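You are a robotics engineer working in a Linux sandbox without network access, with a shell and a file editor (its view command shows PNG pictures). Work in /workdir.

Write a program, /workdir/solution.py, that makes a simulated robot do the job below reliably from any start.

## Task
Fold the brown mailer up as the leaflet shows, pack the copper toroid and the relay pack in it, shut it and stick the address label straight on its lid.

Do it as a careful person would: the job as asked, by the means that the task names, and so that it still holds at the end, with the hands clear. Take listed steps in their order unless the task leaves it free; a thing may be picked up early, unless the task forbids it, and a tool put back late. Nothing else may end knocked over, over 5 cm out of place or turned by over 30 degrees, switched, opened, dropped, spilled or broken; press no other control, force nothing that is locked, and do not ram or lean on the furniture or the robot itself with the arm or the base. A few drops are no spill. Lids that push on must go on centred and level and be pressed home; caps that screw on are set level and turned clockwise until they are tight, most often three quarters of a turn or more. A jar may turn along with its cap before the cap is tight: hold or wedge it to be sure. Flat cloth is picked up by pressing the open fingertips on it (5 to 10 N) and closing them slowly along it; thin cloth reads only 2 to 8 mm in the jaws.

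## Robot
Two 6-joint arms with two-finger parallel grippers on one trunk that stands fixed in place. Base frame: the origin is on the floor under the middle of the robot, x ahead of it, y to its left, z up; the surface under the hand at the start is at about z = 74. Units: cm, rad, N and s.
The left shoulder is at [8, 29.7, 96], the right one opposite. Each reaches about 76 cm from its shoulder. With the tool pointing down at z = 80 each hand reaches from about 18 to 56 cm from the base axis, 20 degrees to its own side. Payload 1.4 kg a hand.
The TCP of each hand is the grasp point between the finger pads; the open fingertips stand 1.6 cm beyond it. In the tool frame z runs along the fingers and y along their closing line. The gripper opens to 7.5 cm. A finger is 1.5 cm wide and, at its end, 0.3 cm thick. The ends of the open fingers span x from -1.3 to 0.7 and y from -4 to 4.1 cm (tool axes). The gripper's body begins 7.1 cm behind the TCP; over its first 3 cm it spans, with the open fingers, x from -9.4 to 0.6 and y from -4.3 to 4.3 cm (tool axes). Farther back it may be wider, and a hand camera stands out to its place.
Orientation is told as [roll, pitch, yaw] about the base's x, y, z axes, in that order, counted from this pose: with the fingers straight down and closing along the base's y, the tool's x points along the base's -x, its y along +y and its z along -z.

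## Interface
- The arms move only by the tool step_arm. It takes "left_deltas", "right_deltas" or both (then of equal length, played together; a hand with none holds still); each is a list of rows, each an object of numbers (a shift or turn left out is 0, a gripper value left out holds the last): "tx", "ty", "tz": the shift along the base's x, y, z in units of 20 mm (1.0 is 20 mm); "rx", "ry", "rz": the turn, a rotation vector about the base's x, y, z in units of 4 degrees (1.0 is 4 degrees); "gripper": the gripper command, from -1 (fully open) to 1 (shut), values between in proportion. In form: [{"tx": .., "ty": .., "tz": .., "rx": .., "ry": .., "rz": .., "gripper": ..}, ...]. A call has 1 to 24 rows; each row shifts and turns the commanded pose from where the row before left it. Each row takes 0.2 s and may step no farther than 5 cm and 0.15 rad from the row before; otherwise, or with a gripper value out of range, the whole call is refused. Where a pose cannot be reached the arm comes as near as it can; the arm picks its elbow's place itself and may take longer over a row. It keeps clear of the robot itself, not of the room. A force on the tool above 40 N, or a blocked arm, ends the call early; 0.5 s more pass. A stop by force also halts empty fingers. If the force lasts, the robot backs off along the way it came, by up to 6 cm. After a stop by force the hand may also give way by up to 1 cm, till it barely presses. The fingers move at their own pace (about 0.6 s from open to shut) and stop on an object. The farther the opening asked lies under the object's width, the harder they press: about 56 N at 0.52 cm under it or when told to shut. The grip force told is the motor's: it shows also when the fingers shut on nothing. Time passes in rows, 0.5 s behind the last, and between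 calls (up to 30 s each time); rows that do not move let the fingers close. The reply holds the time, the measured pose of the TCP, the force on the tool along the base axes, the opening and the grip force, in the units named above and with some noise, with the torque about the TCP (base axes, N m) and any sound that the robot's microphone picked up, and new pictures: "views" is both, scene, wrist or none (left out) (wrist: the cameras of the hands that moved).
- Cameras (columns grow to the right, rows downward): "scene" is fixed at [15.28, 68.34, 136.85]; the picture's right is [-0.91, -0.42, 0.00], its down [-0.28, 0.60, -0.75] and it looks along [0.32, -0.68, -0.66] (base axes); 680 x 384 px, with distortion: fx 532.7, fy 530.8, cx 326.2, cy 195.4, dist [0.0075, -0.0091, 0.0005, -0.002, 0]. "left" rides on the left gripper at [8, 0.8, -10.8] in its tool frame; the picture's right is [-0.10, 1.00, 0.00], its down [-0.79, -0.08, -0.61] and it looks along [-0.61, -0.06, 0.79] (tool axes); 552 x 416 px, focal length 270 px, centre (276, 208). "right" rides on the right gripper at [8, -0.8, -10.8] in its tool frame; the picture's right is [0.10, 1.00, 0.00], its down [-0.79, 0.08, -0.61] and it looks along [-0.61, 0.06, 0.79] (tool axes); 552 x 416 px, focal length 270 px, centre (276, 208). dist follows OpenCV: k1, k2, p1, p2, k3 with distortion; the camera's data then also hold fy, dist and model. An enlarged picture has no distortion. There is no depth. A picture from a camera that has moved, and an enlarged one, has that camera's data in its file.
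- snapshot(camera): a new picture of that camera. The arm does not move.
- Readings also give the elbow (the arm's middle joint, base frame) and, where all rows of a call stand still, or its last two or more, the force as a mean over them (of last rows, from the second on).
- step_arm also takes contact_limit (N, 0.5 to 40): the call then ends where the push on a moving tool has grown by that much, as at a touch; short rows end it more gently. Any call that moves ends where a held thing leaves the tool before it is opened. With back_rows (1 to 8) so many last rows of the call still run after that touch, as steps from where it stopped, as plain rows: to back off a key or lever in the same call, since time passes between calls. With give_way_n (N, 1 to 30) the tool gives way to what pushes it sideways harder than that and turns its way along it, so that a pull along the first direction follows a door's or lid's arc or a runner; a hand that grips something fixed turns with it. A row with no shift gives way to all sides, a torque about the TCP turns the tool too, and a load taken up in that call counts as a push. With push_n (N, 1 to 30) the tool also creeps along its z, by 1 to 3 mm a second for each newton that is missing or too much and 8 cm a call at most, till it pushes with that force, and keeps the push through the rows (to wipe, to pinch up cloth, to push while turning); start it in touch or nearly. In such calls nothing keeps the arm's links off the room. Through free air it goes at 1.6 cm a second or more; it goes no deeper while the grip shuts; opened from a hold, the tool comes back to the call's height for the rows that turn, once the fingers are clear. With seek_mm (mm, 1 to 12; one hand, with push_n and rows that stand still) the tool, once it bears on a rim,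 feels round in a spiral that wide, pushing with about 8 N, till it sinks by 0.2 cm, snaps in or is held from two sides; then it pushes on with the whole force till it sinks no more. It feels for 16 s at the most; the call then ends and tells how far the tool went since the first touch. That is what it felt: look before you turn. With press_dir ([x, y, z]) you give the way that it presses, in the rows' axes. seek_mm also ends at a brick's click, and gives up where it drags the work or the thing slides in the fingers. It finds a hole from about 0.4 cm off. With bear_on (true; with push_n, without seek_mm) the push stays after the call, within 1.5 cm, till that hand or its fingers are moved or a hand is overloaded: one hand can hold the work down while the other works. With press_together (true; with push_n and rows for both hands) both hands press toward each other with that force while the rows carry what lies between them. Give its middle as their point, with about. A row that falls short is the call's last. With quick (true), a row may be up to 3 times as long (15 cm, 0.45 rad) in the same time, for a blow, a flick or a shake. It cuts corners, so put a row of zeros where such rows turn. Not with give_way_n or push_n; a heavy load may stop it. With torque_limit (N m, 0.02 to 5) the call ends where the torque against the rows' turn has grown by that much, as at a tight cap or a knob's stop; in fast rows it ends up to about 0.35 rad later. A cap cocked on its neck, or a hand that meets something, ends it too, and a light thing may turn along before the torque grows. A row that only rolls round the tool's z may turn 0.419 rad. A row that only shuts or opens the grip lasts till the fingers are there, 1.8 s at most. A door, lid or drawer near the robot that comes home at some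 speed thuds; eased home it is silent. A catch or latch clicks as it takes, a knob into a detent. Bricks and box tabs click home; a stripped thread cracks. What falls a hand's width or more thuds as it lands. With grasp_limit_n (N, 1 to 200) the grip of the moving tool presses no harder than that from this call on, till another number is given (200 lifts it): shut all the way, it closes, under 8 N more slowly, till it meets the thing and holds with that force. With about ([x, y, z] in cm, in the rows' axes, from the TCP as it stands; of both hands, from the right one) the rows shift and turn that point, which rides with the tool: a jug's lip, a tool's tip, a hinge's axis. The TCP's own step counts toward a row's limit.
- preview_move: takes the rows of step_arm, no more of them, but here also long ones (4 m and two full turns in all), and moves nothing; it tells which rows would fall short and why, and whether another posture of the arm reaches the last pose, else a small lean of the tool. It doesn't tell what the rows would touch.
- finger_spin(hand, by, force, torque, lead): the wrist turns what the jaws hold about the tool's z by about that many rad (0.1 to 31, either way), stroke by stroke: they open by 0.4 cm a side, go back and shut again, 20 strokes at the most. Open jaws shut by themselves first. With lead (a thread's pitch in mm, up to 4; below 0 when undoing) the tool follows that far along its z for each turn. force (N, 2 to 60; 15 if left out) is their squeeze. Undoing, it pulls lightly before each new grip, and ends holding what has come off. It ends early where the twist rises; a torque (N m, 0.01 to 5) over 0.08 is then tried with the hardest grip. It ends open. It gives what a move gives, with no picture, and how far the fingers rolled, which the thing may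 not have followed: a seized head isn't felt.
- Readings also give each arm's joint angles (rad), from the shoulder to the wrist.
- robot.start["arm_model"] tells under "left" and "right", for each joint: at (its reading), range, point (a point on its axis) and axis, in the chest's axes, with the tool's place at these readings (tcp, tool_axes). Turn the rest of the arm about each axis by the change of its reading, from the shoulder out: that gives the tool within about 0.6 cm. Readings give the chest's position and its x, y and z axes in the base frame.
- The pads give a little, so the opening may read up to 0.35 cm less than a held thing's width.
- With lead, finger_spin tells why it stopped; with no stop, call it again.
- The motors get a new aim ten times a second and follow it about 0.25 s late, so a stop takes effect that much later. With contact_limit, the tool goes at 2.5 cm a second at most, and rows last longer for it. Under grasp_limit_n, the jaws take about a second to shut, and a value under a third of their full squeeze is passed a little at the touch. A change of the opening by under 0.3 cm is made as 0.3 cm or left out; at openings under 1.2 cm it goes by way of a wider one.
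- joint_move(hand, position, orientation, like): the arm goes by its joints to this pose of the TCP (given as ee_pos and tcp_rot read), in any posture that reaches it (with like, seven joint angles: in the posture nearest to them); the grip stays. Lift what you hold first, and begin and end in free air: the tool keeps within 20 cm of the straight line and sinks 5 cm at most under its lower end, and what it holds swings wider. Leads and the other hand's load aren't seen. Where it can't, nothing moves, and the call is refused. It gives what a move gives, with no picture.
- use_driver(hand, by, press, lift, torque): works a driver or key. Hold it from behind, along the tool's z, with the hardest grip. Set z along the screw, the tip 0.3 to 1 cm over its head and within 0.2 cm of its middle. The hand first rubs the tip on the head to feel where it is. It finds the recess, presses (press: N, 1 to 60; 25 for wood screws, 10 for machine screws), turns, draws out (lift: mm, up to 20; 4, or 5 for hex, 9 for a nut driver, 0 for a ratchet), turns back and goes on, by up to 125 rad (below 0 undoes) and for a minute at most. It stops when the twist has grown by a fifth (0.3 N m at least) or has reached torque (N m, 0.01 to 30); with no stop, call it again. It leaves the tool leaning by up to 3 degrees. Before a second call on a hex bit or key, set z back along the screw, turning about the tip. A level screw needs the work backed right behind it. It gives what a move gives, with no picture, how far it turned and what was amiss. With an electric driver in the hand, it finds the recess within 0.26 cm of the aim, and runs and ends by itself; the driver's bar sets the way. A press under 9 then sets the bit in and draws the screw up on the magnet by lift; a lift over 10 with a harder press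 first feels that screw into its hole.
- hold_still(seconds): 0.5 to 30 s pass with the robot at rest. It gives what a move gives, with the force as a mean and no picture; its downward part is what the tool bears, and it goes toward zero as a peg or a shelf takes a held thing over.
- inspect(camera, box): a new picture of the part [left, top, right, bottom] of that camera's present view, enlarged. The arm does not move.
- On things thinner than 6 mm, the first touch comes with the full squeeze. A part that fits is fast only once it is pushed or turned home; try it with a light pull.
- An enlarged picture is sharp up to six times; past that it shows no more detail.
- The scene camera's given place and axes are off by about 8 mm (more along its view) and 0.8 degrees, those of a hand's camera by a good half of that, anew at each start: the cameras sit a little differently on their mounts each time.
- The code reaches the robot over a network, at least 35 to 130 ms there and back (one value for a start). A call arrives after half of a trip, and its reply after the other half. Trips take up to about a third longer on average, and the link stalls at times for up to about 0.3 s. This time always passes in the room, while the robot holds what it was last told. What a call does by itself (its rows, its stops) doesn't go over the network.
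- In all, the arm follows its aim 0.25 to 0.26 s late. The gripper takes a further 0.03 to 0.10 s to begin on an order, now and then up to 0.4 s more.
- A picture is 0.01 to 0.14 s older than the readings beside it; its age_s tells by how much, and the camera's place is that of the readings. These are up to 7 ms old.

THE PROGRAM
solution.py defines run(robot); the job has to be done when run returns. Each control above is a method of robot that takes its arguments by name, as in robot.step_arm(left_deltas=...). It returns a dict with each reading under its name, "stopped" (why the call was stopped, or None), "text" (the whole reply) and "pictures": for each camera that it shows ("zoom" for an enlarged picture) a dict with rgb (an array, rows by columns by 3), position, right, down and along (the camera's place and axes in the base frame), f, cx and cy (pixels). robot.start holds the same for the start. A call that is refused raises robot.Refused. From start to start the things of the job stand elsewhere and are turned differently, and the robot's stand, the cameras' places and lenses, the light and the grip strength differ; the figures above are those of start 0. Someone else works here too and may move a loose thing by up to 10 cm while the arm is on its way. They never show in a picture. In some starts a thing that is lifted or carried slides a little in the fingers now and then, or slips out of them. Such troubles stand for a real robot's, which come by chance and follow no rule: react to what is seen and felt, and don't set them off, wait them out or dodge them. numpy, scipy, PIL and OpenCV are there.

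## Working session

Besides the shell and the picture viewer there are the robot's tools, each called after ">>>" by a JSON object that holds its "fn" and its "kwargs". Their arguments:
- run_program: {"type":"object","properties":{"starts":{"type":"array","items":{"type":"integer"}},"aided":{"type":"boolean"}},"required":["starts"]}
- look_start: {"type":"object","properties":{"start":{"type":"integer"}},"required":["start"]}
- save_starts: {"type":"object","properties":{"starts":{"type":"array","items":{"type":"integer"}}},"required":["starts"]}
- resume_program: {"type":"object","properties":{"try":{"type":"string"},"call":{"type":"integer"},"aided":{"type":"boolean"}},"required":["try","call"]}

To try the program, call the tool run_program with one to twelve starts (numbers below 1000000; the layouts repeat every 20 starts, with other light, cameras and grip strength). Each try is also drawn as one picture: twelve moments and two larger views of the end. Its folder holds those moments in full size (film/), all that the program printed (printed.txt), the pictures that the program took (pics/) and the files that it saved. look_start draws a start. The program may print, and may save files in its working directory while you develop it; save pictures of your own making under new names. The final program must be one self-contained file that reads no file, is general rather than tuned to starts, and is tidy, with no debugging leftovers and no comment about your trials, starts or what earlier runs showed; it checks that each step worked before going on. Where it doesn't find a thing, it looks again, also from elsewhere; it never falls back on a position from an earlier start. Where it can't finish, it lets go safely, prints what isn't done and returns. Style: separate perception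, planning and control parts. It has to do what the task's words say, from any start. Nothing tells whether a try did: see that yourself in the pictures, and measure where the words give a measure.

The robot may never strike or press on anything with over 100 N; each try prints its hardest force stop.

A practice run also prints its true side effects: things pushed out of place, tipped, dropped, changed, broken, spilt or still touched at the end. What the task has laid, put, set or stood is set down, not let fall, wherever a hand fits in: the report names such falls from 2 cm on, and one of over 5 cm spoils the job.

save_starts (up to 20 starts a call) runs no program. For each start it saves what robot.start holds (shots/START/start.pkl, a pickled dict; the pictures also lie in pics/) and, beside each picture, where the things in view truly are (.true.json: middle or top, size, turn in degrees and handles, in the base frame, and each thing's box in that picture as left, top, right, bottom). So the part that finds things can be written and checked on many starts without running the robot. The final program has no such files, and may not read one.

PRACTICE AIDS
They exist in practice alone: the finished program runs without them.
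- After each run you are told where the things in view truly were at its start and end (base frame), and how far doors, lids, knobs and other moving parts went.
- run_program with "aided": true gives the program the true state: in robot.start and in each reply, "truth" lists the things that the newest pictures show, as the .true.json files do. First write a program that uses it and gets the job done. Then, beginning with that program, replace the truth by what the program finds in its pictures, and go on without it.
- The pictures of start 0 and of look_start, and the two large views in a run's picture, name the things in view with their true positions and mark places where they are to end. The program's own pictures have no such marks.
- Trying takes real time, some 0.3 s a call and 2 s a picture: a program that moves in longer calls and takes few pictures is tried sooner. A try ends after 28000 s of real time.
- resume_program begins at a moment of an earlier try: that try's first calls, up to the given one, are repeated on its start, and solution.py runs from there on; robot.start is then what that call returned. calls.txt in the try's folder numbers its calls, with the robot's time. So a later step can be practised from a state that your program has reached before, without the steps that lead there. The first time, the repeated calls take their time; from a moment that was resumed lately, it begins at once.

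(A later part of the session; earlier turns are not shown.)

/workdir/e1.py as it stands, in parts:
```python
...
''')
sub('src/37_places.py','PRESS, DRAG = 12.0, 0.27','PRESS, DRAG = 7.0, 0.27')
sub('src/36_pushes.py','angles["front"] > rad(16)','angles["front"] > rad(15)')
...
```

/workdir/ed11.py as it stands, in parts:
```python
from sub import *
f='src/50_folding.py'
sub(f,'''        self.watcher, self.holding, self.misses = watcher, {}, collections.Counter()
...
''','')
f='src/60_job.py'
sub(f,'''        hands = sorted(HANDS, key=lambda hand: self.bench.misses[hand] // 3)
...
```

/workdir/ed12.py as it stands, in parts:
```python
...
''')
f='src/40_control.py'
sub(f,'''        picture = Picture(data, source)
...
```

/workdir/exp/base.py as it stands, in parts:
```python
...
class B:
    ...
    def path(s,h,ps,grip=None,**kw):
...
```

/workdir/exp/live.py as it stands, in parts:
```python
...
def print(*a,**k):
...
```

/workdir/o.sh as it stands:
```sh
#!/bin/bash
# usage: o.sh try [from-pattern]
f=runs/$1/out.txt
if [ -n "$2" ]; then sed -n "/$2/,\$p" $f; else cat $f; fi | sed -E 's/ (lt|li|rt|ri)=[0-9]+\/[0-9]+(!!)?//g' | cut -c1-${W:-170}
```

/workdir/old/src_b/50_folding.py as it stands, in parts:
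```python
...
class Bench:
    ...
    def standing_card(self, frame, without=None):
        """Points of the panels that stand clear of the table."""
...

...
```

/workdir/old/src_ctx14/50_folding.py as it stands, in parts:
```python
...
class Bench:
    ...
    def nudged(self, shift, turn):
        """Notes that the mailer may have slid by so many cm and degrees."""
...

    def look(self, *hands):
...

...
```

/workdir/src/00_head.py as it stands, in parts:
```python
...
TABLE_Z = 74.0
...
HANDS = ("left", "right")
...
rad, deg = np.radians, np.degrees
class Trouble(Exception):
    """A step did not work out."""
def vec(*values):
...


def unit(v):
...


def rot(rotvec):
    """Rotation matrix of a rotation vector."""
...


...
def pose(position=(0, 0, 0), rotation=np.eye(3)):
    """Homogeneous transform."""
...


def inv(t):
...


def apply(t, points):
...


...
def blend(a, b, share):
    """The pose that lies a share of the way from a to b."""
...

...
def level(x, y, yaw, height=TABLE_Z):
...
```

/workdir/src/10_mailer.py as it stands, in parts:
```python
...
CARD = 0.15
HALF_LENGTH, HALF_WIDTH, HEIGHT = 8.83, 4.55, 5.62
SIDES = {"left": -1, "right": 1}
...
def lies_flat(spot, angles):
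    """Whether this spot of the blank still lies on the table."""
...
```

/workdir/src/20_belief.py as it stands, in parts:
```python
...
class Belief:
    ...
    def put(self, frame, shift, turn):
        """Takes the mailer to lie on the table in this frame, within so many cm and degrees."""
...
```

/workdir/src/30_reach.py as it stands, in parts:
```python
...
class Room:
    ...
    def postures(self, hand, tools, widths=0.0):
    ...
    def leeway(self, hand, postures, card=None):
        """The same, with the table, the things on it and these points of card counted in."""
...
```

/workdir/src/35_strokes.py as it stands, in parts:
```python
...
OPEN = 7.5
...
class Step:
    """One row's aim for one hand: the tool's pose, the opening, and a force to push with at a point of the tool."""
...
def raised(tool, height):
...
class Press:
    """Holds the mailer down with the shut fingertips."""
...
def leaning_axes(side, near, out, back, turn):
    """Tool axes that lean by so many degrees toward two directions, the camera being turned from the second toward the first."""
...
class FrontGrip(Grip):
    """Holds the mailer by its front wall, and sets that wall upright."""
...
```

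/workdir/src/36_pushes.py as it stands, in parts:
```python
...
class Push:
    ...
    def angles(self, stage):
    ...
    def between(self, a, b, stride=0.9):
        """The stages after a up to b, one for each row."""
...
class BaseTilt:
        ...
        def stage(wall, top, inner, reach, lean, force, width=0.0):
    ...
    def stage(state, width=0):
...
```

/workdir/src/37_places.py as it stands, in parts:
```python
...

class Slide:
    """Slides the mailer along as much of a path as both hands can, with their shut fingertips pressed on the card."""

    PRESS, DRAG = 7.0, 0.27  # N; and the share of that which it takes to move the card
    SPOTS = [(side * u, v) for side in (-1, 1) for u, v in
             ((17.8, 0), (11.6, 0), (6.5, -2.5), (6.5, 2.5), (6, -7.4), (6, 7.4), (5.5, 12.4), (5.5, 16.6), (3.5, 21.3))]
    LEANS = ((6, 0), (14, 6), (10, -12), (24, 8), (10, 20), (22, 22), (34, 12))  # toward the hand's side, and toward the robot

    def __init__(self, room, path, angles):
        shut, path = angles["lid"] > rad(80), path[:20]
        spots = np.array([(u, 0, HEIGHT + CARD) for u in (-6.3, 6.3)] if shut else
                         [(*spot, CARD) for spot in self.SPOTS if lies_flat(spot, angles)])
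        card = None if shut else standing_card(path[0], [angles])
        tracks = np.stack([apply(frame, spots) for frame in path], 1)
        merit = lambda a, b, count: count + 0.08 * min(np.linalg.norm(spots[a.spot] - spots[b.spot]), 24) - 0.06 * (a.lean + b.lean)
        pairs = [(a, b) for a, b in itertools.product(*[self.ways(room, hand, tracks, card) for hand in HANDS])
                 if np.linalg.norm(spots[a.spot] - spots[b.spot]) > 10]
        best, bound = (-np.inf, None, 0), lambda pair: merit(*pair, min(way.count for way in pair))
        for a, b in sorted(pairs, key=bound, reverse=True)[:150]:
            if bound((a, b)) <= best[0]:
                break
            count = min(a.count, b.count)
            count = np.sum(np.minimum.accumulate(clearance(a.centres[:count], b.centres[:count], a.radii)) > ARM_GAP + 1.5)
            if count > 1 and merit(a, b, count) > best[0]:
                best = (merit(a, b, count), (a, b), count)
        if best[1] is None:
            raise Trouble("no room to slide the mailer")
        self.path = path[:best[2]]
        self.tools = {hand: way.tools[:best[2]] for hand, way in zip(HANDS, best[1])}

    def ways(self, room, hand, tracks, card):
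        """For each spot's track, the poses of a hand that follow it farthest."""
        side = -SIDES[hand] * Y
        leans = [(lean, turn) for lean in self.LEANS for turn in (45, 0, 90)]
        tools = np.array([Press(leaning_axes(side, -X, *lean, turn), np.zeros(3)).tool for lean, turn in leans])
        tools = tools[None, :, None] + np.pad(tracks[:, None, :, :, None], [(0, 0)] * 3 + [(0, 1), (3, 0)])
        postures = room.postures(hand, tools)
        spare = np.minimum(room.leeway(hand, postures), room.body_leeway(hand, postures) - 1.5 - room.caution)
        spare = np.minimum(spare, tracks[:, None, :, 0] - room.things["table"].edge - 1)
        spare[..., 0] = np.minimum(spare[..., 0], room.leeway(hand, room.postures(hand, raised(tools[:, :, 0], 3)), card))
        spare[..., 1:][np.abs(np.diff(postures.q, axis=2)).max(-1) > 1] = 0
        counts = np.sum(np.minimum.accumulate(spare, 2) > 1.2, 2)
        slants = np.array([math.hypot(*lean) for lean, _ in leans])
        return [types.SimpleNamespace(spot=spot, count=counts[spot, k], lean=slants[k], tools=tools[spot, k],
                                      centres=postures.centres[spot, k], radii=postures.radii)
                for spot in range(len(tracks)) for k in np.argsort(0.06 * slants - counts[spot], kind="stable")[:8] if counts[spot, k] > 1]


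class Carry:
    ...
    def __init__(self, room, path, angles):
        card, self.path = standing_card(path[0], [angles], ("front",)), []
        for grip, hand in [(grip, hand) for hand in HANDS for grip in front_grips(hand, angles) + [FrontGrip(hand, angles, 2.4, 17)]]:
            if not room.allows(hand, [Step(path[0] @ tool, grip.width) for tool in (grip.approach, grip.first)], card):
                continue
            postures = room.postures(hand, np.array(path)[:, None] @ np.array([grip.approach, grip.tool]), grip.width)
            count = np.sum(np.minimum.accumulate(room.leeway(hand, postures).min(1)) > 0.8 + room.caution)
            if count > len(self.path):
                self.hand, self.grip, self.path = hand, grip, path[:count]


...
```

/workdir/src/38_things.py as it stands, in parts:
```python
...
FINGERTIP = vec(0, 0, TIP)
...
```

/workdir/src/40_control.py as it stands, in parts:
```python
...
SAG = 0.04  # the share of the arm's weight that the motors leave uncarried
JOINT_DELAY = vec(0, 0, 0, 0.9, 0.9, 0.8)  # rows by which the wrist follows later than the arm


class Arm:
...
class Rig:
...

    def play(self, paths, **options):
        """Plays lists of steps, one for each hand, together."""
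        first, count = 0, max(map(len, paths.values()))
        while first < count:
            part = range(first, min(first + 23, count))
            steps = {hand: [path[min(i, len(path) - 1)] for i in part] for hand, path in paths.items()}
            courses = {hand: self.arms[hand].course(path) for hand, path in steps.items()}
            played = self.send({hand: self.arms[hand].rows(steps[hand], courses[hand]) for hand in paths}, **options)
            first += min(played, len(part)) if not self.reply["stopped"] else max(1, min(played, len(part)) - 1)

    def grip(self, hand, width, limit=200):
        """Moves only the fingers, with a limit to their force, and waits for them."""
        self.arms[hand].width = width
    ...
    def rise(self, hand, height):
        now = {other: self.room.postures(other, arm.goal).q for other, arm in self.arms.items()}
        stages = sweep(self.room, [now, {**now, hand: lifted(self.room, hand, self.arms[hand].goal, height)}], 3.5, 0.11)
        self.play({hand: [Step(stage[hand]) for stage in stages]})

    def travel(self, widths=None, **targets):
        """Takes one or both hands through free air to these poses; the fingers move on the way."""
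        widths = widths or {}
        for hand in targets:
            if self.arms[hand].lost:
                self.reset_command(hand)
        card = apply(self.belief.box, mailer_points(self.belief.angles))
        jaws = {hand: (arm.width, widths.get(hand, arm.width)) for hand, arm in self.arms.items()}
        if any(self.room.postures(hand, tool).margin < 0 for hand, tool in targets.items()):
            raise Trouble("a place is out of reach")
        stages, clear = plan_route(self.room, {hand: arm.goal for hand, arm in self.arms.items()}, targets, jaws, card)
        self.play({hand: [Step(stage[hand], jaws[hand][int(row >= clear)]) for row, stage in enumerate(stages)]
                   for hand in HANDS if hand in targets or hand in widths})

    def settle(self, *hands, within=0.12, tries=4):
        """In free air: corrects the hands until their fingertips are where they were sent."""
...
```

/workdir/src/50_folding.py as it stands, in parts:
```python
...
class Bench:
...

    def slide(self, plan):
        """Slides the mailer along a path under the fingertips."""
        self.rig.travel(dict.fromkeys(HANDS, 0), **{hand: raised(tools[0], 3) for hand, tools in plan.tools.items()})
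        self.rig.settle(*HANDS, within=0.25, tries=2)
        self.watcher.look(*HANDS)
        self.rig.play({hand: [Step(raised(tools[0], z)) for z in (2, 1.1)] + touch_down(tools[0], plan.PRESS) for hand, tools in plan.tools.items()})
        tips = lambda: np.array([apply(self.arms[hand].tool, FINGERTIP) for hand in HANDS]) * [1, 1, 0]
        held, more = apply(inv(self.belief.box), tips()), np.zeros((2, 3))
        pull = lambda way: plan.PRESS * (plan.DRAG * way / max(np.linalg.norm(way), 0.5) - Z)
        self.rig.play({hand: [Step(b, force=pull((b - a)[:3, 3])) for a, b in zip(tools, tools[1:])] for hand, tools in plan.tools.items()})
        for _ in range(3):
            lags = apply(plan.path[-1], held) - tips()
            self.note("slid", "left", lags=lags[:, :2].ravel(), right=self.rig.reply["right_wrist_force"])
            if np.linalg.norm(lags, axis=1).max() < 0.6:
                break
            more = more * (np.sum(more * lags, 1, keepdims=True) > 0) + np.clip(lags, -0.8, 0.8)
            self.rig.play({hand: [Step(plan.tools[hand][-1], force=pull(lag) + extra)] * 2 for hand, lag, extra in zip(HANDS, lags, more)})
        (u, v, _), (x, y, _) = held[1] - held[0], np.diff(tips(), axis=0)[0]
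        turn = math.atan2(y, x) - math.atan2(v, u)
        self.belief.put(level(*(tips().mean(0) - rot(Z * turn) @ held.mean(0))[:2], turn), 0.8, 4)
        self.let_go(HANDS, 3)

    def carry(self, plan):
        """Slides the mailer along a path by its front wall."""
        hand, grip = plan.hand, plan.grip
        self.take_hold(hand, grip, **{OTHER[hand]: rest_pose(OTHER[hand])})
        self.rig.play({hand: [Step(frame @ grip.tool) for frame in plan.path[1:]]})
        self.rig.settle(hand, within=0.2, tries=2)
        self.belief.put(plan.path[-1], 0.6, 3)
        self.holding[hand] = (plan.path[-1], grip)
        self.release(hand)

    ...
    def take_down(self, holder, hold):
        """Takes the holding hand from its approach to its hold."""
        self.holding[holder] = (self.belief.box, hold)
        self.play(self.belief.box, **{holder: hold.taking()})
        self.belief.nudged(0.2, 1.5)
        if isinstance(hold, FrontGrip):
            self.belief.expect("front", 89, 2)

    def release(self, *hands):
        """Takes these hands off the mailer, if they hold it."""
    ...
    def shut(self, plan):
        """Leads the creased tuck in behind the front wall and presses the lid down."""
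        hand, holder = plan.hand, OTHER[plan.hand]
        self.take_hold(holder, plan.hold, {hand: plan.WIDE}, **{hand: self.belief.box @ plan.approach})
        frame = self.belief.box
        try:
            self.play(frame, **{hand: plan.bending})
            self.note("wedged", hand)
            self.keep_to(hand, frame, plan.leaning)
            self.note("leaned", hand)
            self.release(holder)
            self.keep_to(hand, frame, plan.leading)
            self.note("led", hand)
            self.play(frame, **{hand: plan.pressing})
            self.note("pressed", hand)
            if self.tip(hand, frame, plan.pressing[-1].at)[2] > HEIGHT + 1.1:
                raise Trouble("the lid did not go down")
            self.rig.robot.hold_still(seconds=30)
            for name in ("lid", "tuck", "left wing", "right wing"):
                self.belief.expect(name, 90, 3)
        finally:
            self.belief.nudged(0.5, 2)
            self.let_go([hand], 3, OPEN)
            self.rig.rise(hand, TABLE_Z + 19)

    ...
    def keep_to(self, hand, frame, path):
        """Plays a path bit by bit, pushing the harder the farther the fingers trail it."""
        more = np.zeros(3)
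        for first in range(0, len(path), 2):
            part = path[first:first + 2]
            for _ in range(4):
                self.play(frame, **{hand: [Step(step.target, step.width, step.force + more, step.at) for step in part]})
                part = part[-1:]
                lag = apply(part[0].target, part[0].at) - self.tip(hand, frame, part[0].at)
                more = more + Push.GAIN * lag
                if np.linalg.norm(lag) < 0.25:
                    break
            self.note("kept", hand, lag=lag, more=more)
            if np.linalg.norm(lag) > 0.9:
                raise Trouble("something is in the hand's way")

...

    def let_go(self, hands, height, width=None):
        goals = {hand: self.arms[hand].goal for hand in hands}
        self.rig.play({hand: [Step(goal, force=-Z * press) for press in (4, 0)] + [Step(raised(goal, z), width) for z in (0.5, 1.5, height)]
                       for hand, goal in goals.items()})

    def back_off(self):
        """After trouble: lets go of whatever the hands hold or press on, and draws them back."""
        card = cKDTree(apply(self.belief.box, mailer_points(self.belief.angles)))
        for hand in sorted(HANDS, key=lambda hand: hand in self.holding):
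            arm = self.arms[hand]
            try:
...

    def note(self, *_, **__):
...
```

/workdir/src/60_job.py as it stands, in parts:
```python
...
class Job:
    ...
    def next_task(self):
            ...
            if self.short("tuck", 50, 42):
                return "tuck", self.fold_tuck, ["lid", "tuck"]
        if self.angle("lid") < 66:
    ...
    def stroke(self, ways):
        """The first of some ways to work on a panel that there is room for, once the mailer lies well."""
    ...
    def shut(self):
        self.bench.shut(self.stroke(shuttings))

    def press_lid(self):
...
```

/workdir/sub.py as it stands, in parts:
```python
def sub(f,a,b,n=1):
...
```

```bash
cd /workdir; cat src/38_things.py
```

```text
# ---------------------------------------------------------------- planning: moving the items and the label

FINGERTIP = vec(0, 0, TIP)


def glide(room, hand, start, end):
    """Tool poses up to the last of two, with the fingertips on a straight line and the wrist turning within its range."""
    (first, last), tips = room.postures(hand, [start, end]).q, [apply(tool, FINGERTIP) for tool in (start, end)]
    count = math.ceil(max(np.linalg.norm(tips[1] - tips[0]) / 1.8, np.abs(last - first).max() / 0.08, 1))
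    return [placed(room.kinematics[hand].chain(first + share * (last - first))[0][:3, :3], tips[0] + share * (tips[1] - tips[0]),
                   FINGERTIP) for share in np.arange(1, count) / count] + [end]


class Transfer:
    """Takes an item by its sides and sets it down elsewhere. In its frames x points to the camera's side."""

    LOW, HIGH = 2.6, 7.8  # heights at which it passes over the other item, and over the mailer's walls
    PLAY = 0.6  # by which the fingers open to let go

    def __init__(self, hand, item, frame, turn, lean):
        self.hand, self.item, self.turn = hand, item, level(0, 0, rad(turn), 0)
        self.width = 2 * item.half[int(turn % 180 == 0)]
        axes = aimed(Z + X * math.tan(rad(lean)), X)
        centred = placed(axes, np.zeros(3), (-0.15, 0, TIP - 0.6))
        self.grip = raised(centred, 0.2 - apply(centred, tip_corner(axes, -Z))[2])
        self.aim(frame)

    def aim(self, frame):
        self.taking = frame @ self.turn @ self.grip
        self.approach = self.taking @ pose(-7.5 * Z)

    def taken(self, tool):
        """Allows for where along the item the fingers have really shut."""
        along = self.grip[:3, :3] @ inv(self.taking)[:3, :3] @ (tool - self.taking)[:3, 3] * X
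        self.grip = pose(along) @ self.grip

    def can_take(self, room, card):
        return room.allows(self.hand, [Step(tool, OPEN) for tool in (self.approach, blend(self.approach, self.taking, 0.5), self.taking)], card)

    def above(self, height):
        return self.target @ pose(height * Z) @ self.grip

    def can_bring(self, room, card, target, stations=()):
        """Whether it can be set down in a frame, by way of some stations, at the last of which it is raised; plans the way."""
        self.target, self.height = target, self.HIGH if stations else self.LOW
        stroke = [Step(self.above(0) @ pose(-Z * back), self.width + self.PLAY) for back in (0, self.height + 1)]
        if not room.allows(self.hand, stroke, card):
            return False
        over = [pose(station - target[:3, 3]) @ self.above(0) for station in stations]
        corners = [raised(tool, self.LOW) for tool in [self.taking] + over] + [raised(tool, self.height) for tool in over[-1:]]
        corners.append(self.above(self.height))
        self.way = corners[:1] + [tool for a, b in zip(corners, corners[1:]) for tool in glide(room, self.hand, a, b)]
        hull = np.vstack([apply(tool @ inv(self.turn @ self.grip), self.item.hull) for tool in self.way])
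        if min(thing.distance(hull).min() for thing in room.things.values()) < 0.4:
            return False
        centres, radii = (postures := room.postures(self.hand, self.way, self.width)).centres, postures.radii
        if len(card) and min(cKDTree(card).query(hull)[0].min() + 0.7, (cKDTree(card).query(centres)[0] - radii).min()) < 1.6:
            return False
        return room.allows(self.hand, [Step(tool, self.width) for tool in self.way + [self.above(self.height / 2)]], card)

    @property
    def result(self):
        """The item's pose afterwards."""
        frame = self.target @ inv(self.turn)
        return level(*frame[:2, 3], 0 if self.item.round else yaw_of(frame))


def takings(room, item, frame, card, leans, turns=()):
    """The ways to take an item that there is room for, the preferred ones first."""
    for hand in HANDS:
        toward = room.kinematics[hand].points[0] - frame[:3, 3]
        facing = lambda turn: abs(wrap(yaw_of(frame) + rad(turn) - math.atan2(toward[1], toward[0])))
        for group in ([range(0, 360, 30)] if item.round else [(0, 180), turns]):
            for lean in leans:
                ways = (Transfer(hand, item, frame, turn, lean) for turn in sorted(group, key=facing)[:5])
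                yield from (way for way in ways if way.can_take(room, card))


PACKED_AT = {RELAY: -2.8, TOROID: 3.8}


def plan_packing(room, item, frame, box, angles):
    """A transfer of an item into the open mailer, or None. The hand leans away from the lid; lid and walls may give a little."""
    card = standing_card(box, [{**angles, "front": rad(83), "back": rad(85), "lid": min(angles["lid"], 0) - rad(3)}])
    room, lean = room.without(item.name), rad(12)
    for way in takings(room, item, frame, card, (14, 24, 33)):
        side = SIDES[way.hand]
        target = box @ pose((PACKED_AT[item], 1.0, CARD + way.width / 2 * math.sin(lean)), rot(X * lean) @ rot(Z * math.pi * (side < 0)))
        for stations in ([(17.5, -1.5)], [(23, 2), (17.5, -1.5)]):
            if way.can_bring(room, card, target, [apply(box, vec(u * side, v, CARD)) for u, v in stations]):
                return way
    return None


def parking_spots(room, near, kept_clear):
    """Free spots on the left of the table that lie apart from some points, the better ones first."""
    spots = np.array([(x, y, TABLE_Z) for x in np.arange(max(room.things["table"].edge + 6, 26), 53, 3) for y in np.arange(24, 47, 2.75)])
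    spots = spots[np.min([thing.distance(spots) for thing in room.things.values()], 0) > 6.5]
    apart = cKDTree(kept_clear).query(spots)[0]
    cost = -3 * np.minimum(apart, 12) + 0.1 * np.linalg.norm(spots - near, axis=1) + 0.3 * np.linalg.norm(spots[:, :2] - [36, 36], axis=1)
    return spots[np.argsort(cost)]


def plan_parking(room, item, frame, kept_clear):
    """A transfer of an item to a spot that is out of the way and easy to reach, or None."""
    room, card = room.without(item.name), np.zeros((0, 3))
    spots = parking_spots(room, frame[:3, 3], kept_clear)[:8]
    for way in itertools.islice(takings(room, item, frame, card, (8, 20, 32, 42, 52), (90, 270)), 12):
        for spot in spots:
            for bearing in (180, 150, 210, 120, 240) if way.width < 5 else (110, 250, 90, 270):
                if way.can_bring(room, card, level(*spot[:2], rad(bearing))):
                    return way
    return None


class Layout:
    """The best frame for folding the flat blank, and the points that it covers there and on its way."""

    def __init__(self, room, box):
        room, flat = room.without(RELAY.name, TOROID.name), dict.fromkeys(HINGES, 0.0)
        walled = {**flat, **{name: rad(88) for name in HINGES if name in ("front", "back") or name.endswith("ear")}}
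        self.rolled = {**walled, **{name: rad(90) for side in SIDES for name in family(side + " outer")}}
        rolling = lambda frame, side: fitting(room, frame, roll_pushes(side, walled), walled)
        homes = (best_frame(room, BEST_PLACE, walled, lambda frame: test(rolling(frame, side) for side in SIDES)) for test in (all, any))
        self.home = next((home for home in homes if home is not None), BEST_PLACE)
        first = best_frame(room, self.home, flat, lambda frame: fitting(room, frame, front_wall_raisings(HANDS, flat), flat))
        path = plan_slide(room, box, self.home if first is None else first, flat)
        self.worked, passed = (np.vstack([apply(frame, BLANK[::3]) for frame in frames]) for frames in ([self.home, path[-1]], path))
        self.covered = np.vstack([self.worked, passed])

    def suits(self, room, item, place):
        """Whether an item lies clear of the work and can be packed from there."""
        apart = lambda points: np.linalg.norm(points - place[:3, 3], axis=1).min()
        return apart(self.worked) > 8 and apart(self.covered) > 5.5 and plan_packing(room, item, place, self.home, self.rolled) is not None


LABEL_PLACE = pose((1.2, 0.15, HEIGHT + CARD))  # on the shut lid
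FLAP = 1.73  # the width of the label's free strip


def flap_bent(angle):
    return turn_about((FLAP - LABEL_HALF[1]) * Y, -angle * X)


class Peel:
    """Pinches the label in the middle of its free edge and twists it off its backing. Poses are in the label's frame."""

    hand, TEST_LIFT = "right", 1.3

    def __init__(self, camera, slant, pitch):
        self.pitch, self.twists = rad(pitch), []
        bite = np.interp(pitch, [35, 65], [0.95, 1.3])
        self.flat = placed(rot(Z * rad(slant)) @ aimed(-Y, camera * X), (bite - LABEL_HALF[1]) * Y, FINGERTIP)
        self.grip, self.opening = self.closing(0), 2 * FLAP * math.sin(self.pitch) + 1.2
        self.astride = self.closing(self.pitch * 0.9)
        self.approach = self.astride @ pose(-3.2 * Z)
        self.viewing = raised(self.astride @ pose(-6.3 * Z), 1.2)
        self.lifting = [pose((0, -back, up)) @ self.grip for back, up in ((0.2, 2.5), (0.6, 4), (1, 5.5), (1.5, 7))]

    def closing(self, angle):
        """The pose in which the lower finger has the strip's edge, while the strip has still to rise by an angle."""
        return flap_bent(self.pitch) @ pose(FLAP * (1 - math.cos(angle)) * Y) @ self.flat

    def twisted(self, degrees):
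        return turn_about(apply(self.grip, FINGERTIP), Y * rad(degrees)) @ self.grip

    def can_take(self, room, label):
        """Whether the hand has room at the feeder; chooses the twists that it has room for."""
        allows = lambda tools, width: room.allows(self.hand, [Step(label @ tool, width) for tool in tools], None)
        if not allows([self.viewing, self.approach, self.astride], self.opening) or not allows([self.grip, self.lifting[-1]], 0):
            return False
        self.twists = [twist for twist in (17, -17, 23, -23, 28, -28) if allows([self.twisted(twist)], 0)]
        return any(abs(twist) > 20 for twist in self.twists)


def peels():
    """The ways to take the label, the preferred ones first."""
    kinds = sorted(itertools.product((25, 35, 45, 55, 65), (0, 22, -22)), key=lambda kind: kind[0] + 0.6 * abs(kind[1]))
    return (Peel(camera, slant, pitch) for pitch, slant in kinds for camera in (1, -1))


class Laying:
    """Sets the far edge of the held label on the lid and lowers the rest; the other hand presses it on while the
    fingers let go. Poses are in the frame of the label's place."""

    def __init__(self, peel, pitch):
        self.hand, self.pitch, self.hold = peel.hand, pitch, None
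        self.held_as(peel.flat)

    def held_as(self, flat):
        """Plans for this pose of the tool on the flat label."""
        self.flat = flat
        self.lowering = [turn_about(LABEL_HALF[1] * Y, -slope * X) @ flap_bent(self.pitch - slope) @ flat for slope in np.linspace(self.pitch, 0, 7)]
        self.hovering, last = raised(self.lowering[0], 1.4), self.lowering[-1]
        self.leaving = [pose((0, -back, 0.35 + 0.3 * back)) @ last for back in np.arange(0, 3.4, 0.3)] + [pose((0, -3.8, 3.5)) @ last]

    def fits(self, room, box, angles, play=rad(6)):
        """Whether both hands have room at the lid, also if the label has turned in the fingers; chooses the pose of the
        one that presses the label on."""
        stroke = [Step(LABEL_PLACE @ level(0, 0, turn, 0) @ tool, 1.0)
                  for tool in (raised(self.hovering, 4), self.lowering[-1], self.leaving[-1]) for turn in (-play, play)]
        if not room.allows(self.hand, [step.within(box) for step in stroke], None):
            return False
        holder = OTHER[self.hand]
        spot = apply(LABEL_PLACE, vec(2.3 * SIDES[holder], 1.2, 0))[:2]
        hold = choose_hold(room, holder, box, lid_presses(holder, box, spot, 13), stroke, [angles])
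        self.hold = hold or self.hold
        return hold is not None


def layings(peel):
    return (Laying(peel, max(rad(22), peel.pitch - rad(22)) + rad(more)) for more in (0, 7, 14))
```

```bash
cd /workdir; cat > ed13.py <<'E'
from sub import *
f='src/40_control.py'
sub(f,'''JOINT_DELAY = vec(0, 0, 0, 0.9, 0.9, 0.8)  # rows by which the wrist follows later than the arm
''','''JOINT_DELAY = vec(0, 0, 0, 0.9, 0.9, 0.8)  # rows by which the wrist follows later than the arm
WRIST_LEVERS = vec(0, 0, 0, 24, 17, 2)  # cm from the wrist's joints to the fingertips
''')
sub(f,'''    def play(self, paths, **options):
        """Plays lists of steps, one for each hand, together."""
''','''    def play(self, paths, **options):
        """Plays lists of steps, one for each hand, together, and the slower the farther a wrist has to turn."""
        count = max(map(len, paths.values()))
        paths = {hand: [Step(self.arms[hand].goal)] + path + path[-1:] * (count - len(path)) for hand, path in paths.items()}
        turns = [np.diff(self.room.postures(hand, [step.target for step in path]).q, axis=0) for hand, path in paths.items()]
        parts = np.clip(np.ceil((np.abs(turns) @ WRIST_LEVERS).max(0)), 1, 5).astype(int)
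        self.play_rows({hand: [Step(blend(a.target, b.target, (k + 1) / n), b.width, b.force, b.at)
                               for a, b, n in zip(path, path[1:], parts) for k in range(n)] for hand, path in paths.items()}, **options)

    def play_rows(self, paths, **options):
        """Plays lists of steps, a row for each step."""
''')
sub(f,'self.play({hand: [Step(stage[hand]) for stage in stages]})','self.play_rows({hand: [Step(stage[hand]) for stage in stages]})')
sub(f,'''        self.play({hand: [Step(stage[hand], jaws[hand][int(row >= clear)]) for row, stage in enumerate(stages)]
                   for hand''','''        self.play_rows({hand: [Step(stage[hand], jaws[hand][int(row >= clear)]) for row, stage in enumerate(stages)]
                        for hand''')
f='src/50_folding.py'
between(f,'    def slide(self, plan):','    def carry(self','''    def slide(self, plan):
        """Slides the mailer along a path under the fingertips, or between them."""
        off = lambda hand, k, distance: pose(plan.normals[hand][k] * distance) @ plan.tools[hand][k]
        step = lambda hand, k, share=1.0, way=np.zeros(3), more=0.0: Step(plan.tools[hand][k], force=share * plan.force(hand, k, way) + more)
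        tips = lambda: np.array([apply(self.arms[hand].tool, FINGERTIP) for hand in HANDS]) * [1, 1, 0]
        self.rig.travel(dict.fromkeys(HANDS, 0), **{hand: off(hand, 0, 3) for hand in HANDS})
        self.rig.settle(*HANDS, within=0.25, tries=2)
        self.watcher.look(*HANDS)
        self.rig.play({hand: [Step(off(hand, 0, distance)) for distance in (2, 1.1, 0.5, 0.15)]
                       + [step(hand, 0, share) for share in (0.3, 0.65, 1, 1)] for hand in HANDS})
        held, more = apply(inv(self.belief.box), tips()), np.zeros((2, 3))
        self.rig.play({hand: [step(hand, k + 1, way=way) for k, way in enumerate(np.diff(tools[:, :3, 3], axis=0))]
                       for hand, tools in plan.tools.items()})
        for _ in range(3):
            lags = apply(plan.path[-1], held) - tips()
            self.note("slid", "left", lags=lags[:, :2].ravel(), right=self.rig.reply["right_wrist_force"])
            if np.linalg.norm(lags, axis=1).max() < 0.6:
                break
            more = more * (np.sum(more * lags, 1, keepdims=True) > 0) + np.clip(lags, -0.8, 0.8)
            self.rig.play({hand: [step(hand, -1, way=lag, more=extra)] * 2 for hand, lag, extra in zip(HANDS, lags, more)})
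        (u, v, _), (x, y, _) = held[1] - held[0], np.diff(tips(), axis=0)[0]
        turn = math.atan2(y, x) - math.atan2(v, u)
        self.belief.put(level(*(tips().mean(0) - rot(Z * turn) @ held.mean(0))[:2], turn), 0.8, 4)
        self.rig.play({hand: [step(hand, -1, share) for share in (0.55, 0)] + [Step(off(hand, -1, distance)) for distance in (0.5, 1.5, 3)]
                       for hand in HANDS})

''')
sub(f,'''        self.belief.nudged(0.2, 1.5)
        if isinstance(hold, FrontGrip):''','''        self.belief.nudged(0.2, 1.5)
        self.note("held", holder)
        if isinstance(hold, Grip) and self.arms[holder].opening < 0.1:
            raise Trouble(f"the holding hand missed the {hold.touched[0]}")
        if isinstance(hold, FrontGrip):''')
sub(f,'''        more = np.zeros(3)
        for first in range(0, len(path), 2):''','''        more, way = np.zeros(3), unit(apply(path[-1].target, path[-1].at) - apply(path[0].target, path[0].at))
        for first in range(0, len(path), 2):''')
sub(f,'if np.linalg.norm(lag) > 0.9:\n                raise','if lag @ way > 0.9:\n                raise')
sub(f,'''            self.let_go([hand], 3, OPEN)
''','''            last = self.arms[hand].goal
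            self.rig.play({hand: [Step(last, force=-Z * press) for press in (4, 0)] + [Step(raised(last, z), OPEN) for z in (0.5, 1.5, 3)]})
''')
between(f,'    def let_go(self, hands','    def back_off(self','')
f='src/37_places.py'
between(f,'class Slide:','        merit = lambda a, b, count','''class Slide:
    """Slides the mailer along as much of a path as both hands can, with their shut fingertips pressed on the card:
    on flat panels, on the shut lid, or else against the two side walls."""

    PRESS, DRAG = 7.0, 0.27  # N; and the share of that which it takes to move the card
    SPOTS = [(side * u, v) for side in (-1, 1) for u, v in
             ((17.8, 0), (11.6, 0), (6.5, -2.5), (6.5, 2.5), (6, -7.4), (6, 7.4), (5.5, 12.4), (5.5, 16.6), (3.5, 21.3))]
    # Degrees by which a wrist leans toward its own side and toward the robot, and by which its camera is turned to that side.
    LEANS = [(*lean, turn) for lean in ((6, 0), (14, 6), (10, -12), (24, 8), (10, 20), (22, 22), (34, 12)) for turn in (45, 0, 90)]
    WALL_LEANS = [(side, back, turn) for side, turn in ((36, 0), (44, 0), (53, 90)) for back in (6, -12, 24, 38)]

    def __init__(self, room, path, angles):
        path, card, self.leans = path[:20], standing_card(path[0], [angles]), self.LEANS
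        if angles["lid"] > rad(80):
            spots, normals, card = [(u, 0, HEIGHT + CARD) for u in (-6.3, 6.3)], [Z, Z], None
        elif min(angles[side + " inner"] for side in SIDES) > rad(60):
            spots, normals, self.leans = [(s * HALF_LENGTH, -1.2, 3) for s in (-1, 1)], [-X, X], self.WALL_LEANS
        else:
            spots = [(*spot, CARD) for spot in self.SPOTS if lies_flat(spot, angles)]
            normals = [Z] * len(spots)
        spots, normals = np.array(spots), np.stack([np.array(normals) @ frame[:3, :3].T for frame in path], 1)
        tracks = np.stack([apply(frame, spots) for frame in path], 1)
''')
sub(f,'self.ways(room, hand, tracks, card)','self.ways(room, hand, tracks, normals[:, 0], card)')
sub(f,'''        self.tools = {hand: way.tools[:best[2]] for hand, way in zip(HANDS, best[1])}

    def ways(self, room, hand, tracks, card):
        """For each spot's track, the poses of a hand that follow it farthest."""
        side = -SIDES[hand] * Y
        leans = [(lean, turn) for lean in self.LEANS for turn in (45, 0, 90)]
        tools = np.array([Press(leaning_axes(side, -X, *lean, turn), np.zeros(3)).tool for lean, turn in leans])
        tools = tools[None, :, None] + np.pad(tracks[:, None, :, :, None], [(0, 0)] * 3 + [(0, 1), (3, 0)])
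''','''        self.tools = {hand: way.tools[:best[2]] for hand, way in zip(HANDS, best[1])}
        self.normals = {hand: normals[way.spot, :best[2]] for hand, way in zip(HANDS, best[1])}

    def force(self, hand, index, way):
        """A hand's force at a moment of the path, when it is to go a way."""
        normal = self.normals[hand][index]
        return self.PRESS * (self.DRAG * normal[2] * way / max(np.linalg.norm(way), 0.5) - normal)

    def ways(self, room, hand, tracks, normals, card):
        """For each spot's track, the poses of a hand that follow it farthest."""
        shifts = lambda points: np.pad(points[..., None], [(0, 0)] * (points.ndim - 1) + [(0, 1), (3, 0)])
        tools = np.array([Press(leaning_axes(-SIDES[hand] * Y, -X, *lean), np.zeros(3)).tool for lean in self.leans])
        tools = tools[None, :, None] + shifts(tracks[:, None])
''')
sub(f,'''        spare[..., 0] = np.minimum(spare[..., 0], room.leeway(hand, room.postures(hand, raised(tools[:, :, 0], 3)), card))
''','''        spare[..., 0] = np.minimum(spare[..., 0], room.leeway(hand, room.postures(hand, tools[:, :, 0] + shifts(3 * normals[:, None])), card))
        if self.leans is self.WALL_LEANS:
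            spare[..., 0] = np.minimum(spare[..., 0], room.leeway(hand, room.postures(hand, tools[:, :, 0]), card[card[:, 2] > TABLE_Z + HEIGHT]) + 0.6)
''')
sub(f,'slants = np.array([math.hypot(*lean) for lean, _ in leans])','slants = np.array([math.hypot(*lean[:2]) for lean in self.leans])')
sub(f,'[FrontGrip(hand, angles, 2.4, 17)]]','[FrontGrip(hand, angles, 2.4, 17), FrontGrip(hand, angles, 3.4, 3, 3.2, 3.6)]]')
f='src/60_job.py'
sub(f,'self.fold_tuck, ["lid", "tuck"]','self.fold_tuck, ["lid", "tuck", *WINGS]')
sub(f,'''        self.bench.shut(self.stroke(shuttings))
''','''        plan, hinges = self.stroke(shuttings), self.moving
        self.moving = hinges + ["back", *WINGS]
        self.bench.shut(plan)
        self.moving = hinges
''')
E
python3 ed13.py; grep -n "wing" src/10_mailer.py src/50_folding.py src/36_pushes.py | head -20; W=150 ./o.sh 135_start154 "TASK uprighting" | sed -n 5,32p
```

```text
src/10_mailer.py:25:    wing = [(7.7, 10.45), (8.6, 10.6), (9.6, 11.08), (10.64, 11.92), (11.6, 13.0), (12.44, 14.2), (12.44, 16.62),
src/10_mailer.py:36:        add("wing", "lid", wing, 7.7)
src/50_folding.py:170:    def swing(self, plan, dwell):
src/50_folding.py:179:        self.sweep(plan, 1, feedback=plan.panel.endswith("wing"))
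src/50_folding.py:245:            for name in ("lid", "tuck", "left wing", "right wing"):
src/36_pushes.py:100:class Swing(Push):
src/36_pushes.py:202:def front_ear_swings(side, angles):
src/36_pushes.py:209:        yield Swing(side, name, angles, [stage(start, 5), stage(start), stage(90), stage(end)], [stage(94), stage(94, 2.5)],
src/36_pushes.py:250:def swing(hand, name, angles, spot, axes, course, holds):
src/36_pushes.py:255:    return Swing(hand, name, angles, [stage(course[0], 5.5)] + [stage(state) for state in course[:-1]],
src/36_pushes.py:256:                 [stage(course[-1]), stage(course[-1], 2.5)], among(holds), touched=["lid", "tuck", hand + " wing"])
src/36_pushes.py:259:def wing_swings(side, angles):
src/36_pushes.py:260:    """The ways to crease a wing while the other hand holds the lid upright, with the tuck bent out of the way."""
src/36_pushes.py:261:    name, held = side + " wing", {**angles, "tuck": angles["tuck"] - rad(11)}
src/36_pushes.py:265:            yield swing(side, name, held, (11.7 * SIDES[side], 15.3), across(side, slant), course,
src/36_pushes.py:269:def tuck_swings(angles):
src/36_pushes.py:277:                yield Swing(hand, "tuck", angles, [stage(start, 0, 5), stage(start, 0), stage(max(start, 45), 0.7), stage(109, 1)],
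src/36_pushes.py:279:                            touched=["lid", hand + " wing"], reach_in=3.6)
src/36_pushes.py:284:    return presses(hand, [spot], frame, HEIGHT + CARD, force, ("lid", "tuck", "left wing", "right wing"))
  look[326] box [ 37.6  -0.  -92.4] err [-0.3 -0.  -0.4] 
  look[328] box [ 37.4  -0.1 -92.4] err [-0.5 -0.1 -0.4] 
     at[330] r tip [ 5.6  9.6 15.4] w 0.00 f [10.4, 0.4, -1.3] angles [69.7  8.1  1.8] lag [0.  0.2 0.3] more [0.  0.3 0.4] 
     at[332] r tip [ 5.7  1.9 16.4] w 0.00 f [5.6, -0.2, -1.6] angles [97.   8.1  1.8] lag [-0.1 -0.2 -0.1] more [-0.1 -0.7  0.1] 
     pushed[333] r tip [ 5.7  1.9 16.4] w 0.00 f [5.6, -0.2, -1.6]  
  obs[340] box [ 37.3  -0.  -92.9] err [-0.4 -0.   0.1] front=80/80 lbe=88/89 lfe=87/88 ro=0/2 rt=0/-2 rbe=85/84 rfe=88/88
TASK uprighting call 340 t 674 real 799 cpu 89
  look[343] box [ 37.3  -0.  -92.9] err [-0.4 -0.   0.1] rt=0/-3
  look[347] box [ 37.3   0.1 -93.2] err [-0.4  0.1 -0.2] ro=0/2 rt=0/-3
     at[351] l tip [-5.4  5.5 16.5] w 0.00 f [3.9, -0.3, -2.7] angles [83.2  8.1  1.8] lag [-0.2  0.  -0. ] more [-0.7  1.2  0.5] 
     pushed[352] l tip [-5.4  5.5 16.5] w 0.00 f [3.9, -0.3, -2.7]  
  obs[359] box [ 37.3  -0.  -92.9] err [-0.4 -0.   0.1] front=80/80 lbe=88/89 lfe=87/88 ro=0/2 rt=0/-3 rbe=85/84 rfe=88/88
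TASK rolling call 359 t 713 real 841 cpu 93
  look[363] box [ 37.3  -0.  -92.8] err [-0.4 -0.   0.2] rt=0/-3
  look[365] box [ 37.   -0.3 -93.4] err [-0.4 -0.3 -0.4] rt=0/-3
     under[368] r tip [19.1 -1.9  1. ] w 0.00 f [4.9, -4.6, -4.7]  lfe=87 front=88 lo=8 lbe=88 back=70 rfe=88
     at[371] r tip [15.1 -1.4  7.6] w 0.00 f [-0.9, -2.2, -2.6] angles [40 22 10] lag [-0.2  0.1  0. ] more [0. 0. 0.] 
     at[372] r tip [11.3 -0.1  9.5] w 0.00 f [-5.0, -4.5, 0.4] angles [65 22 10] lag [-0.1 -0.1 -0. ] more [0. 0. 0.] 
     at[373] r tip [7.4 0.2 9.6] w 0.00 f [-5.8, -6.6, -0.4] angles [88 24 10] lag [-0.1 -0.2  0. ] more [0. 0. 0.] 
     at[374] r tip [6.9 0.2 8.3] w 2.97 f [-3.6, -5.7, 2.5] angles [92 48 12] lag [-0.2 -0.2 -0. ] more [0. 0. 0.] 
     at[375] r tip [6.8 0.3 6.3] w 5.76 f [-0.7, 1.0, 4.8] angles [91 76 12] lag [ 0.4 -0.3  0. ] more [0. 0. 0.] 
     at[376] r tip [7.2 0.3 4.2] w 5.37 f [-0.7, 1.7, 5.8] angles [90 96 20] lag [-0.2 -0.3 -0. ] more [0. 0. 0.] 
     at[377] r tip [7.4 0.5 2.4] w 3.81 f [-0.6, 2.5, 4.6] angles [90 96 48] lag [-0.  -0.5 -0. ] more [0. 0. 0.] 
     at[378] r tip [7.2 0.5 2.1] w 2.44 f [-0.5, 2.8, 5.4] angles [90 90 70] lag [ 0.6 -0.5 -0.3] more [0. 0. 0.] 
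     curled[378] r tip [7.2 0.5 2.1] w 2.44 f [-0.5, 2.8, 5.4]  ri=66 ro=88 rfe=89 rt=95 rbe=89 lfe=87 front=88 lbe=88 back=69
     light[381] r tip [7.8 0.4 2.1] w 0.92 f [-1.7, 1.1, -5.7]  
   [382] heard: click
     stroked[382] r tip [7.8 0.3 1. ] w 0.99 f [-1.6, 1.6, 10.9]  
```

```bash
cd /workdir; cat > an76.py <<'E'
import re,glob,sys,numpy as np
for f in sorted(glob.glob('runs/%s_start*/out.txt'%sys.argv[1])):
    task=''
    for l in open(f):
        if l.startswith('TASK'): task=l.split('call')[0][5:]
        m=re.search(r' at\[(\d+)\].*angles (\[.*?\]) lag \[(.*?)\] more \[(.*?)\]',l)
        if m:
            lag=np.array(m[3].split(),float)
            if np.linalg.norm(lag)>1.15: print(f.split('/')[1],task,m[1],m[2],lag,m[4])
E
python3 an76.py 135; W=170 ./o.sh 135_start124 "TASK right back ear" | grep -E "move|TASK|obs" | head -30 | cut -c1-120; python3 su.py 135 | grep -c "fell short"; grep -h -B3 "fell short" runs/135_start1{24,31,37}/out.txt | cut -c1-200 | head -70
```

```text
135_start124 rolling  580 [90 96 20] [-1.1  0.6  0.6] 0. 0. 0.
135_start124 rolling  581 [90 96 48] [-1.4  0.5  0.6] 0. 0. 0.
135_start124 rolling  582 [90 90 70] [-1.4  0.5  0.3] 0. 0. 0.
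135_start124 rolling  647 [90 96 20] [0.9 0.5 0.8] 0. 0. 0.
135_start124 rolling  648 [90 96 48] [1.1 0.6 0.7] 0. 0. 0.
135_start124 rolling  649 [90 90 70] [1.  0.5 0.5] 0. 0. 0.
135_start127 rolling  404 [91 76 12] [-0.5  0.4  1. ] 0. 0. 0.
135_start127 rolling  405 [90 96 20] [-1.2  0.3  1.1] 0. 0. 0.
135_start127 rolling  406 [90 96 48] [-1.7  0.3  1.1] 0. 0. 0.
135_start127 rolling  407 [90 90 70] [-1.3  0.   0.7] 0. 0. 0.
135_start127 rolling  439 [91 76 12] [-0.6  0.5  1.2] 0. 0. 0.
135_start127 rolling  440 [90 96 20] [-1.2  0.5  1.1] 0. 0. 0.
135_start127 rolling  441 [90 96 48] [-1.6  0.2  1. ] 0. 0. 0.
135_start127 rolling  442 [90 90 70] [-1.8  0.3  1.1] 0. 0. 0.
135_start127 rolling  492 [90 96 20] [ 0.5 -0.5 -1.9] 0. 0. 0.
135_start127 rolling  493 [90 96 48] [ 0.5 -0.7 -3.7] 0. 0. 0.
135_start127 rolling  494 [90 90 70] [ 0.6 -0.7 -4. ] 0. 0. 0.
135_start127 rolling  528 [90 96 20] [ 0.9 -0.3 -1. ] 0. 0. 0.
135_start131 rolling  468 [91 76 12] [-1.1 -0.3 -0.2] 0. 0. 0.
135_start133 rolling  368 [90 96 20] [0.8 1.  0.7] 0. 0. 0.
135_start133 rolling  369 [90 96 48] [1.  0.9 0.6] 0. 0. 0.
135_start133 rolling  370 [90 90 70] [1.  0.7 0.6] 0. 0. 0.
135_start137 right back ear  295 [85.5 85.6] [0.6 1.6 0.3]  0.7 -0.6 -1.5
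135_start137 rolling  413 [91 76 12] [ 0.7 -0.8 -0.8] 0. 0. 0.
135_start137 rolling  414 [90 96 20] [ 0.5 -0.7 -1. ] 0. 0. 0.
135_start137 rolling  415 [90 96 48] [ 0.3 -1.  -0.9] 0. 0. 0.
135_start137 rolling  416 [90 90 70] [ 0.5 -1.  -1.1] 0. 0. 0.
135_start154 right back ear  214 [85.1 85.7] [1.3 2.5 0.2] -0.1  0.5 -0.4
135_start154 right back ear  217 [118.6  78.6] [ 0.3 -0.7 -1.3]  2.1  0.5 -3.9
135_start154 right back ear  220 [152.  72.] [ 0.8 -0.2 -1.2]  2.4 -0.1 -4.4
TASK right back ear call 314 t 645 real 856 cpu 168
  move [ 37.2  -2.9 -96.5] -> [ 37.5   6.  -92. ]
  obs[327] box [ 37.5   5.7 -92.4] err [-0.1  0.6  0.6] front=79/80
  move [ 37.5   5.7 -92.4] -> [ 37.5   6.  -92. ]
  obs[341] box [ 37.5   5.8 -91.9] err [0.  0.5 1.1] front=79/80
  move [ 37.5   5.8 -91.9] -> [ 37.5   6.  -92. ]
  obs[353] box [ 37.4   5.9 -92.2] err [-0.1  0.7  0.8] front=79/80
  move [ 37.4   5.9 -92.2] -> [ 37.5   6.  -92. ]
  obs[367] box [ 37.8   5.8 -91.6] err [0.  0.6 0.4] front=79/80
  move [ 37.8   5.8 -91.6] -> [ 37.5   6.  -92. ]
  obs[380] box [ 37.5   6.  -92.3] err [0.  0.7 0.7] front=79/80
  move [ 37.5   6.  -92.3] -> [ 37.5   6.  -92. ]
  obs[394] box [ 37.5   6.  -91.8] err [-0.1  0.7  1.2] front=79/80
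  move [ 37.5   6.  -91.8] -> [ 37.5   6.  -92. ]
  obs[408] box [ 37.7   6.  -92. ] err [-0.1  0.7  1. ] front=79/80
  move [ 37.7   6.  -92. ] -> [ 37.5   6.  -92. ]
  obs[422] box [ 37.9   6.1 -91.8] err [-0.1  0.7  0.2] front=79/80
  move [ 37.9   6.1 -91.8] -> [ 37.5   6.  -92. ]
  obs[436] box [ 38.    6.1 -91.6] err [-0.1  0.7  0.4] front=79/80
  move [ 38.    6.1 -91.6] -> [ 37.5   6.  -92. ]
  obs[450] box [ 37.6   6.2 -91.8] err [-0.1  0.7  1.2] front=79/80
  obs[457] box [ 37.6   6.1 -91.8] err [-0.1  0.6  1.2] front=79/80 lo=0/2
TASK right back ear call 457 t 850 real 1091 cpu 200
  obs[479] box [ 37.6   6.2 -91.7] err [-0.1  0.7  0.3] front=79/80 lt=0/-4!! rbe=90/90
TASK left back ear call 479 t 889 real 1138 cpu 204
  obs[498] box [ 37.7   6.2 -91.8] err [-0.1  0.6  0.2] front=79/80 lt=0/-4!! lbe=86/88 rbe=90/90
TASK left front ear call 498 t 924 real 1187 cpu 209
  obs[519] box [ 37.7   6.2 -92.2] err [-0.1  0.6  0.8] front=79/80 lo=0/2 lt=0/-5!! lbe=86/87 lfe=88/89 rbe=90/90
TASK right front ear call 519 t 968 real 1234 cpu 214
  obs[538] box [ 37.6   6.2 -91.8] err [-0.2  0.6  0.2] front=79/80 lo=0/2 lt=0/-5!! lbe=86/87 lfe=88/89 rbe=90/90 rfe=8
3
  obs[88] box [  32.5    0.1 -117.6] err [0.2 0.4 0.4] 
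  look[90] box [  32.5    0.1 -117.6] err [0.2 0.4 0.4] 
   [98] left hand out of reach, approached as far as the arm can: row 1 (row 1: the arm would meet the robot's body; s
front: a move fell short
--
TASK front call 138 t 224 real 272 cpu 46
  look[140] box [  33.    -0.1 -126.8] err [0.2 0.4 0.2] 
   [147] left hand out of reach, approached as far as the arm can: row 1 (row 1: the arm would meet the robot's body; s
front: a move fell short
--
  move [ 29.    4.9 -93.8] -> [ 30.   6. -92.]
  look[203] box [ 29.    4.9 -93.8] err [0.1 0.4 1.2] 
   [204] left hand out of reach, approached as far as the arm can: row 10 (row 10: the arm would meet the robot's body;
back: a move fell short
--
  obs[227] box [ 30.    3.3 -88.5] err [0.1 0.4 0.5] front=79/78
  look[231] box [ 30.    3.3 -88.5] err [0.1 0.4 0.5] 
   [232] left hand out of reach, approached as far as the arm can: row 10 (row 10: the arm would meet the robot's body;
back: a move fell short
--
TASK front call 138 t 214 real 234 cpu 30
  look[140] box [ 32.3   2.9 -92.6] err [-1.3 -0.7 -1.6] 
   [148] left hand out of reach, approached as far as the arm can: row 1 (row 1: the arm would meet the robot's body; s
front: a move fell short
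--
  look[207] box [ 32.4   0.7 -92.8] err [-1.5 -0.7 -1.8] rt=0/2 ri=0/-2
   [212] right hand out of reach, approached as far as the arm can: row 1 (row 1: the arm would meet the robot's body; 
   [212] stopped in row 2 (right hand): the force on the tool passed its limit at 40 N (the readings are from after the
front: a move fell short
--
     gripped[554] r tip [11.8  5.2 11. ] w 0.20 f [-1.7, -3.3, 4.3]  
     at[555] r tip [ 8.7  1.  11.3] w 0.20 f [-5.7, -8.3, -1.1] angles [89.7 -1.7 75. ] lag [ 0.1 -0.1 -0.4] more [ 0.1 -0.2 -0.4] 
   [556] right hand out of reach, approached as far as the arm can: row 19 (row 19: joint 4 at its end (1 is at the sho
right wing: a move fell short
```

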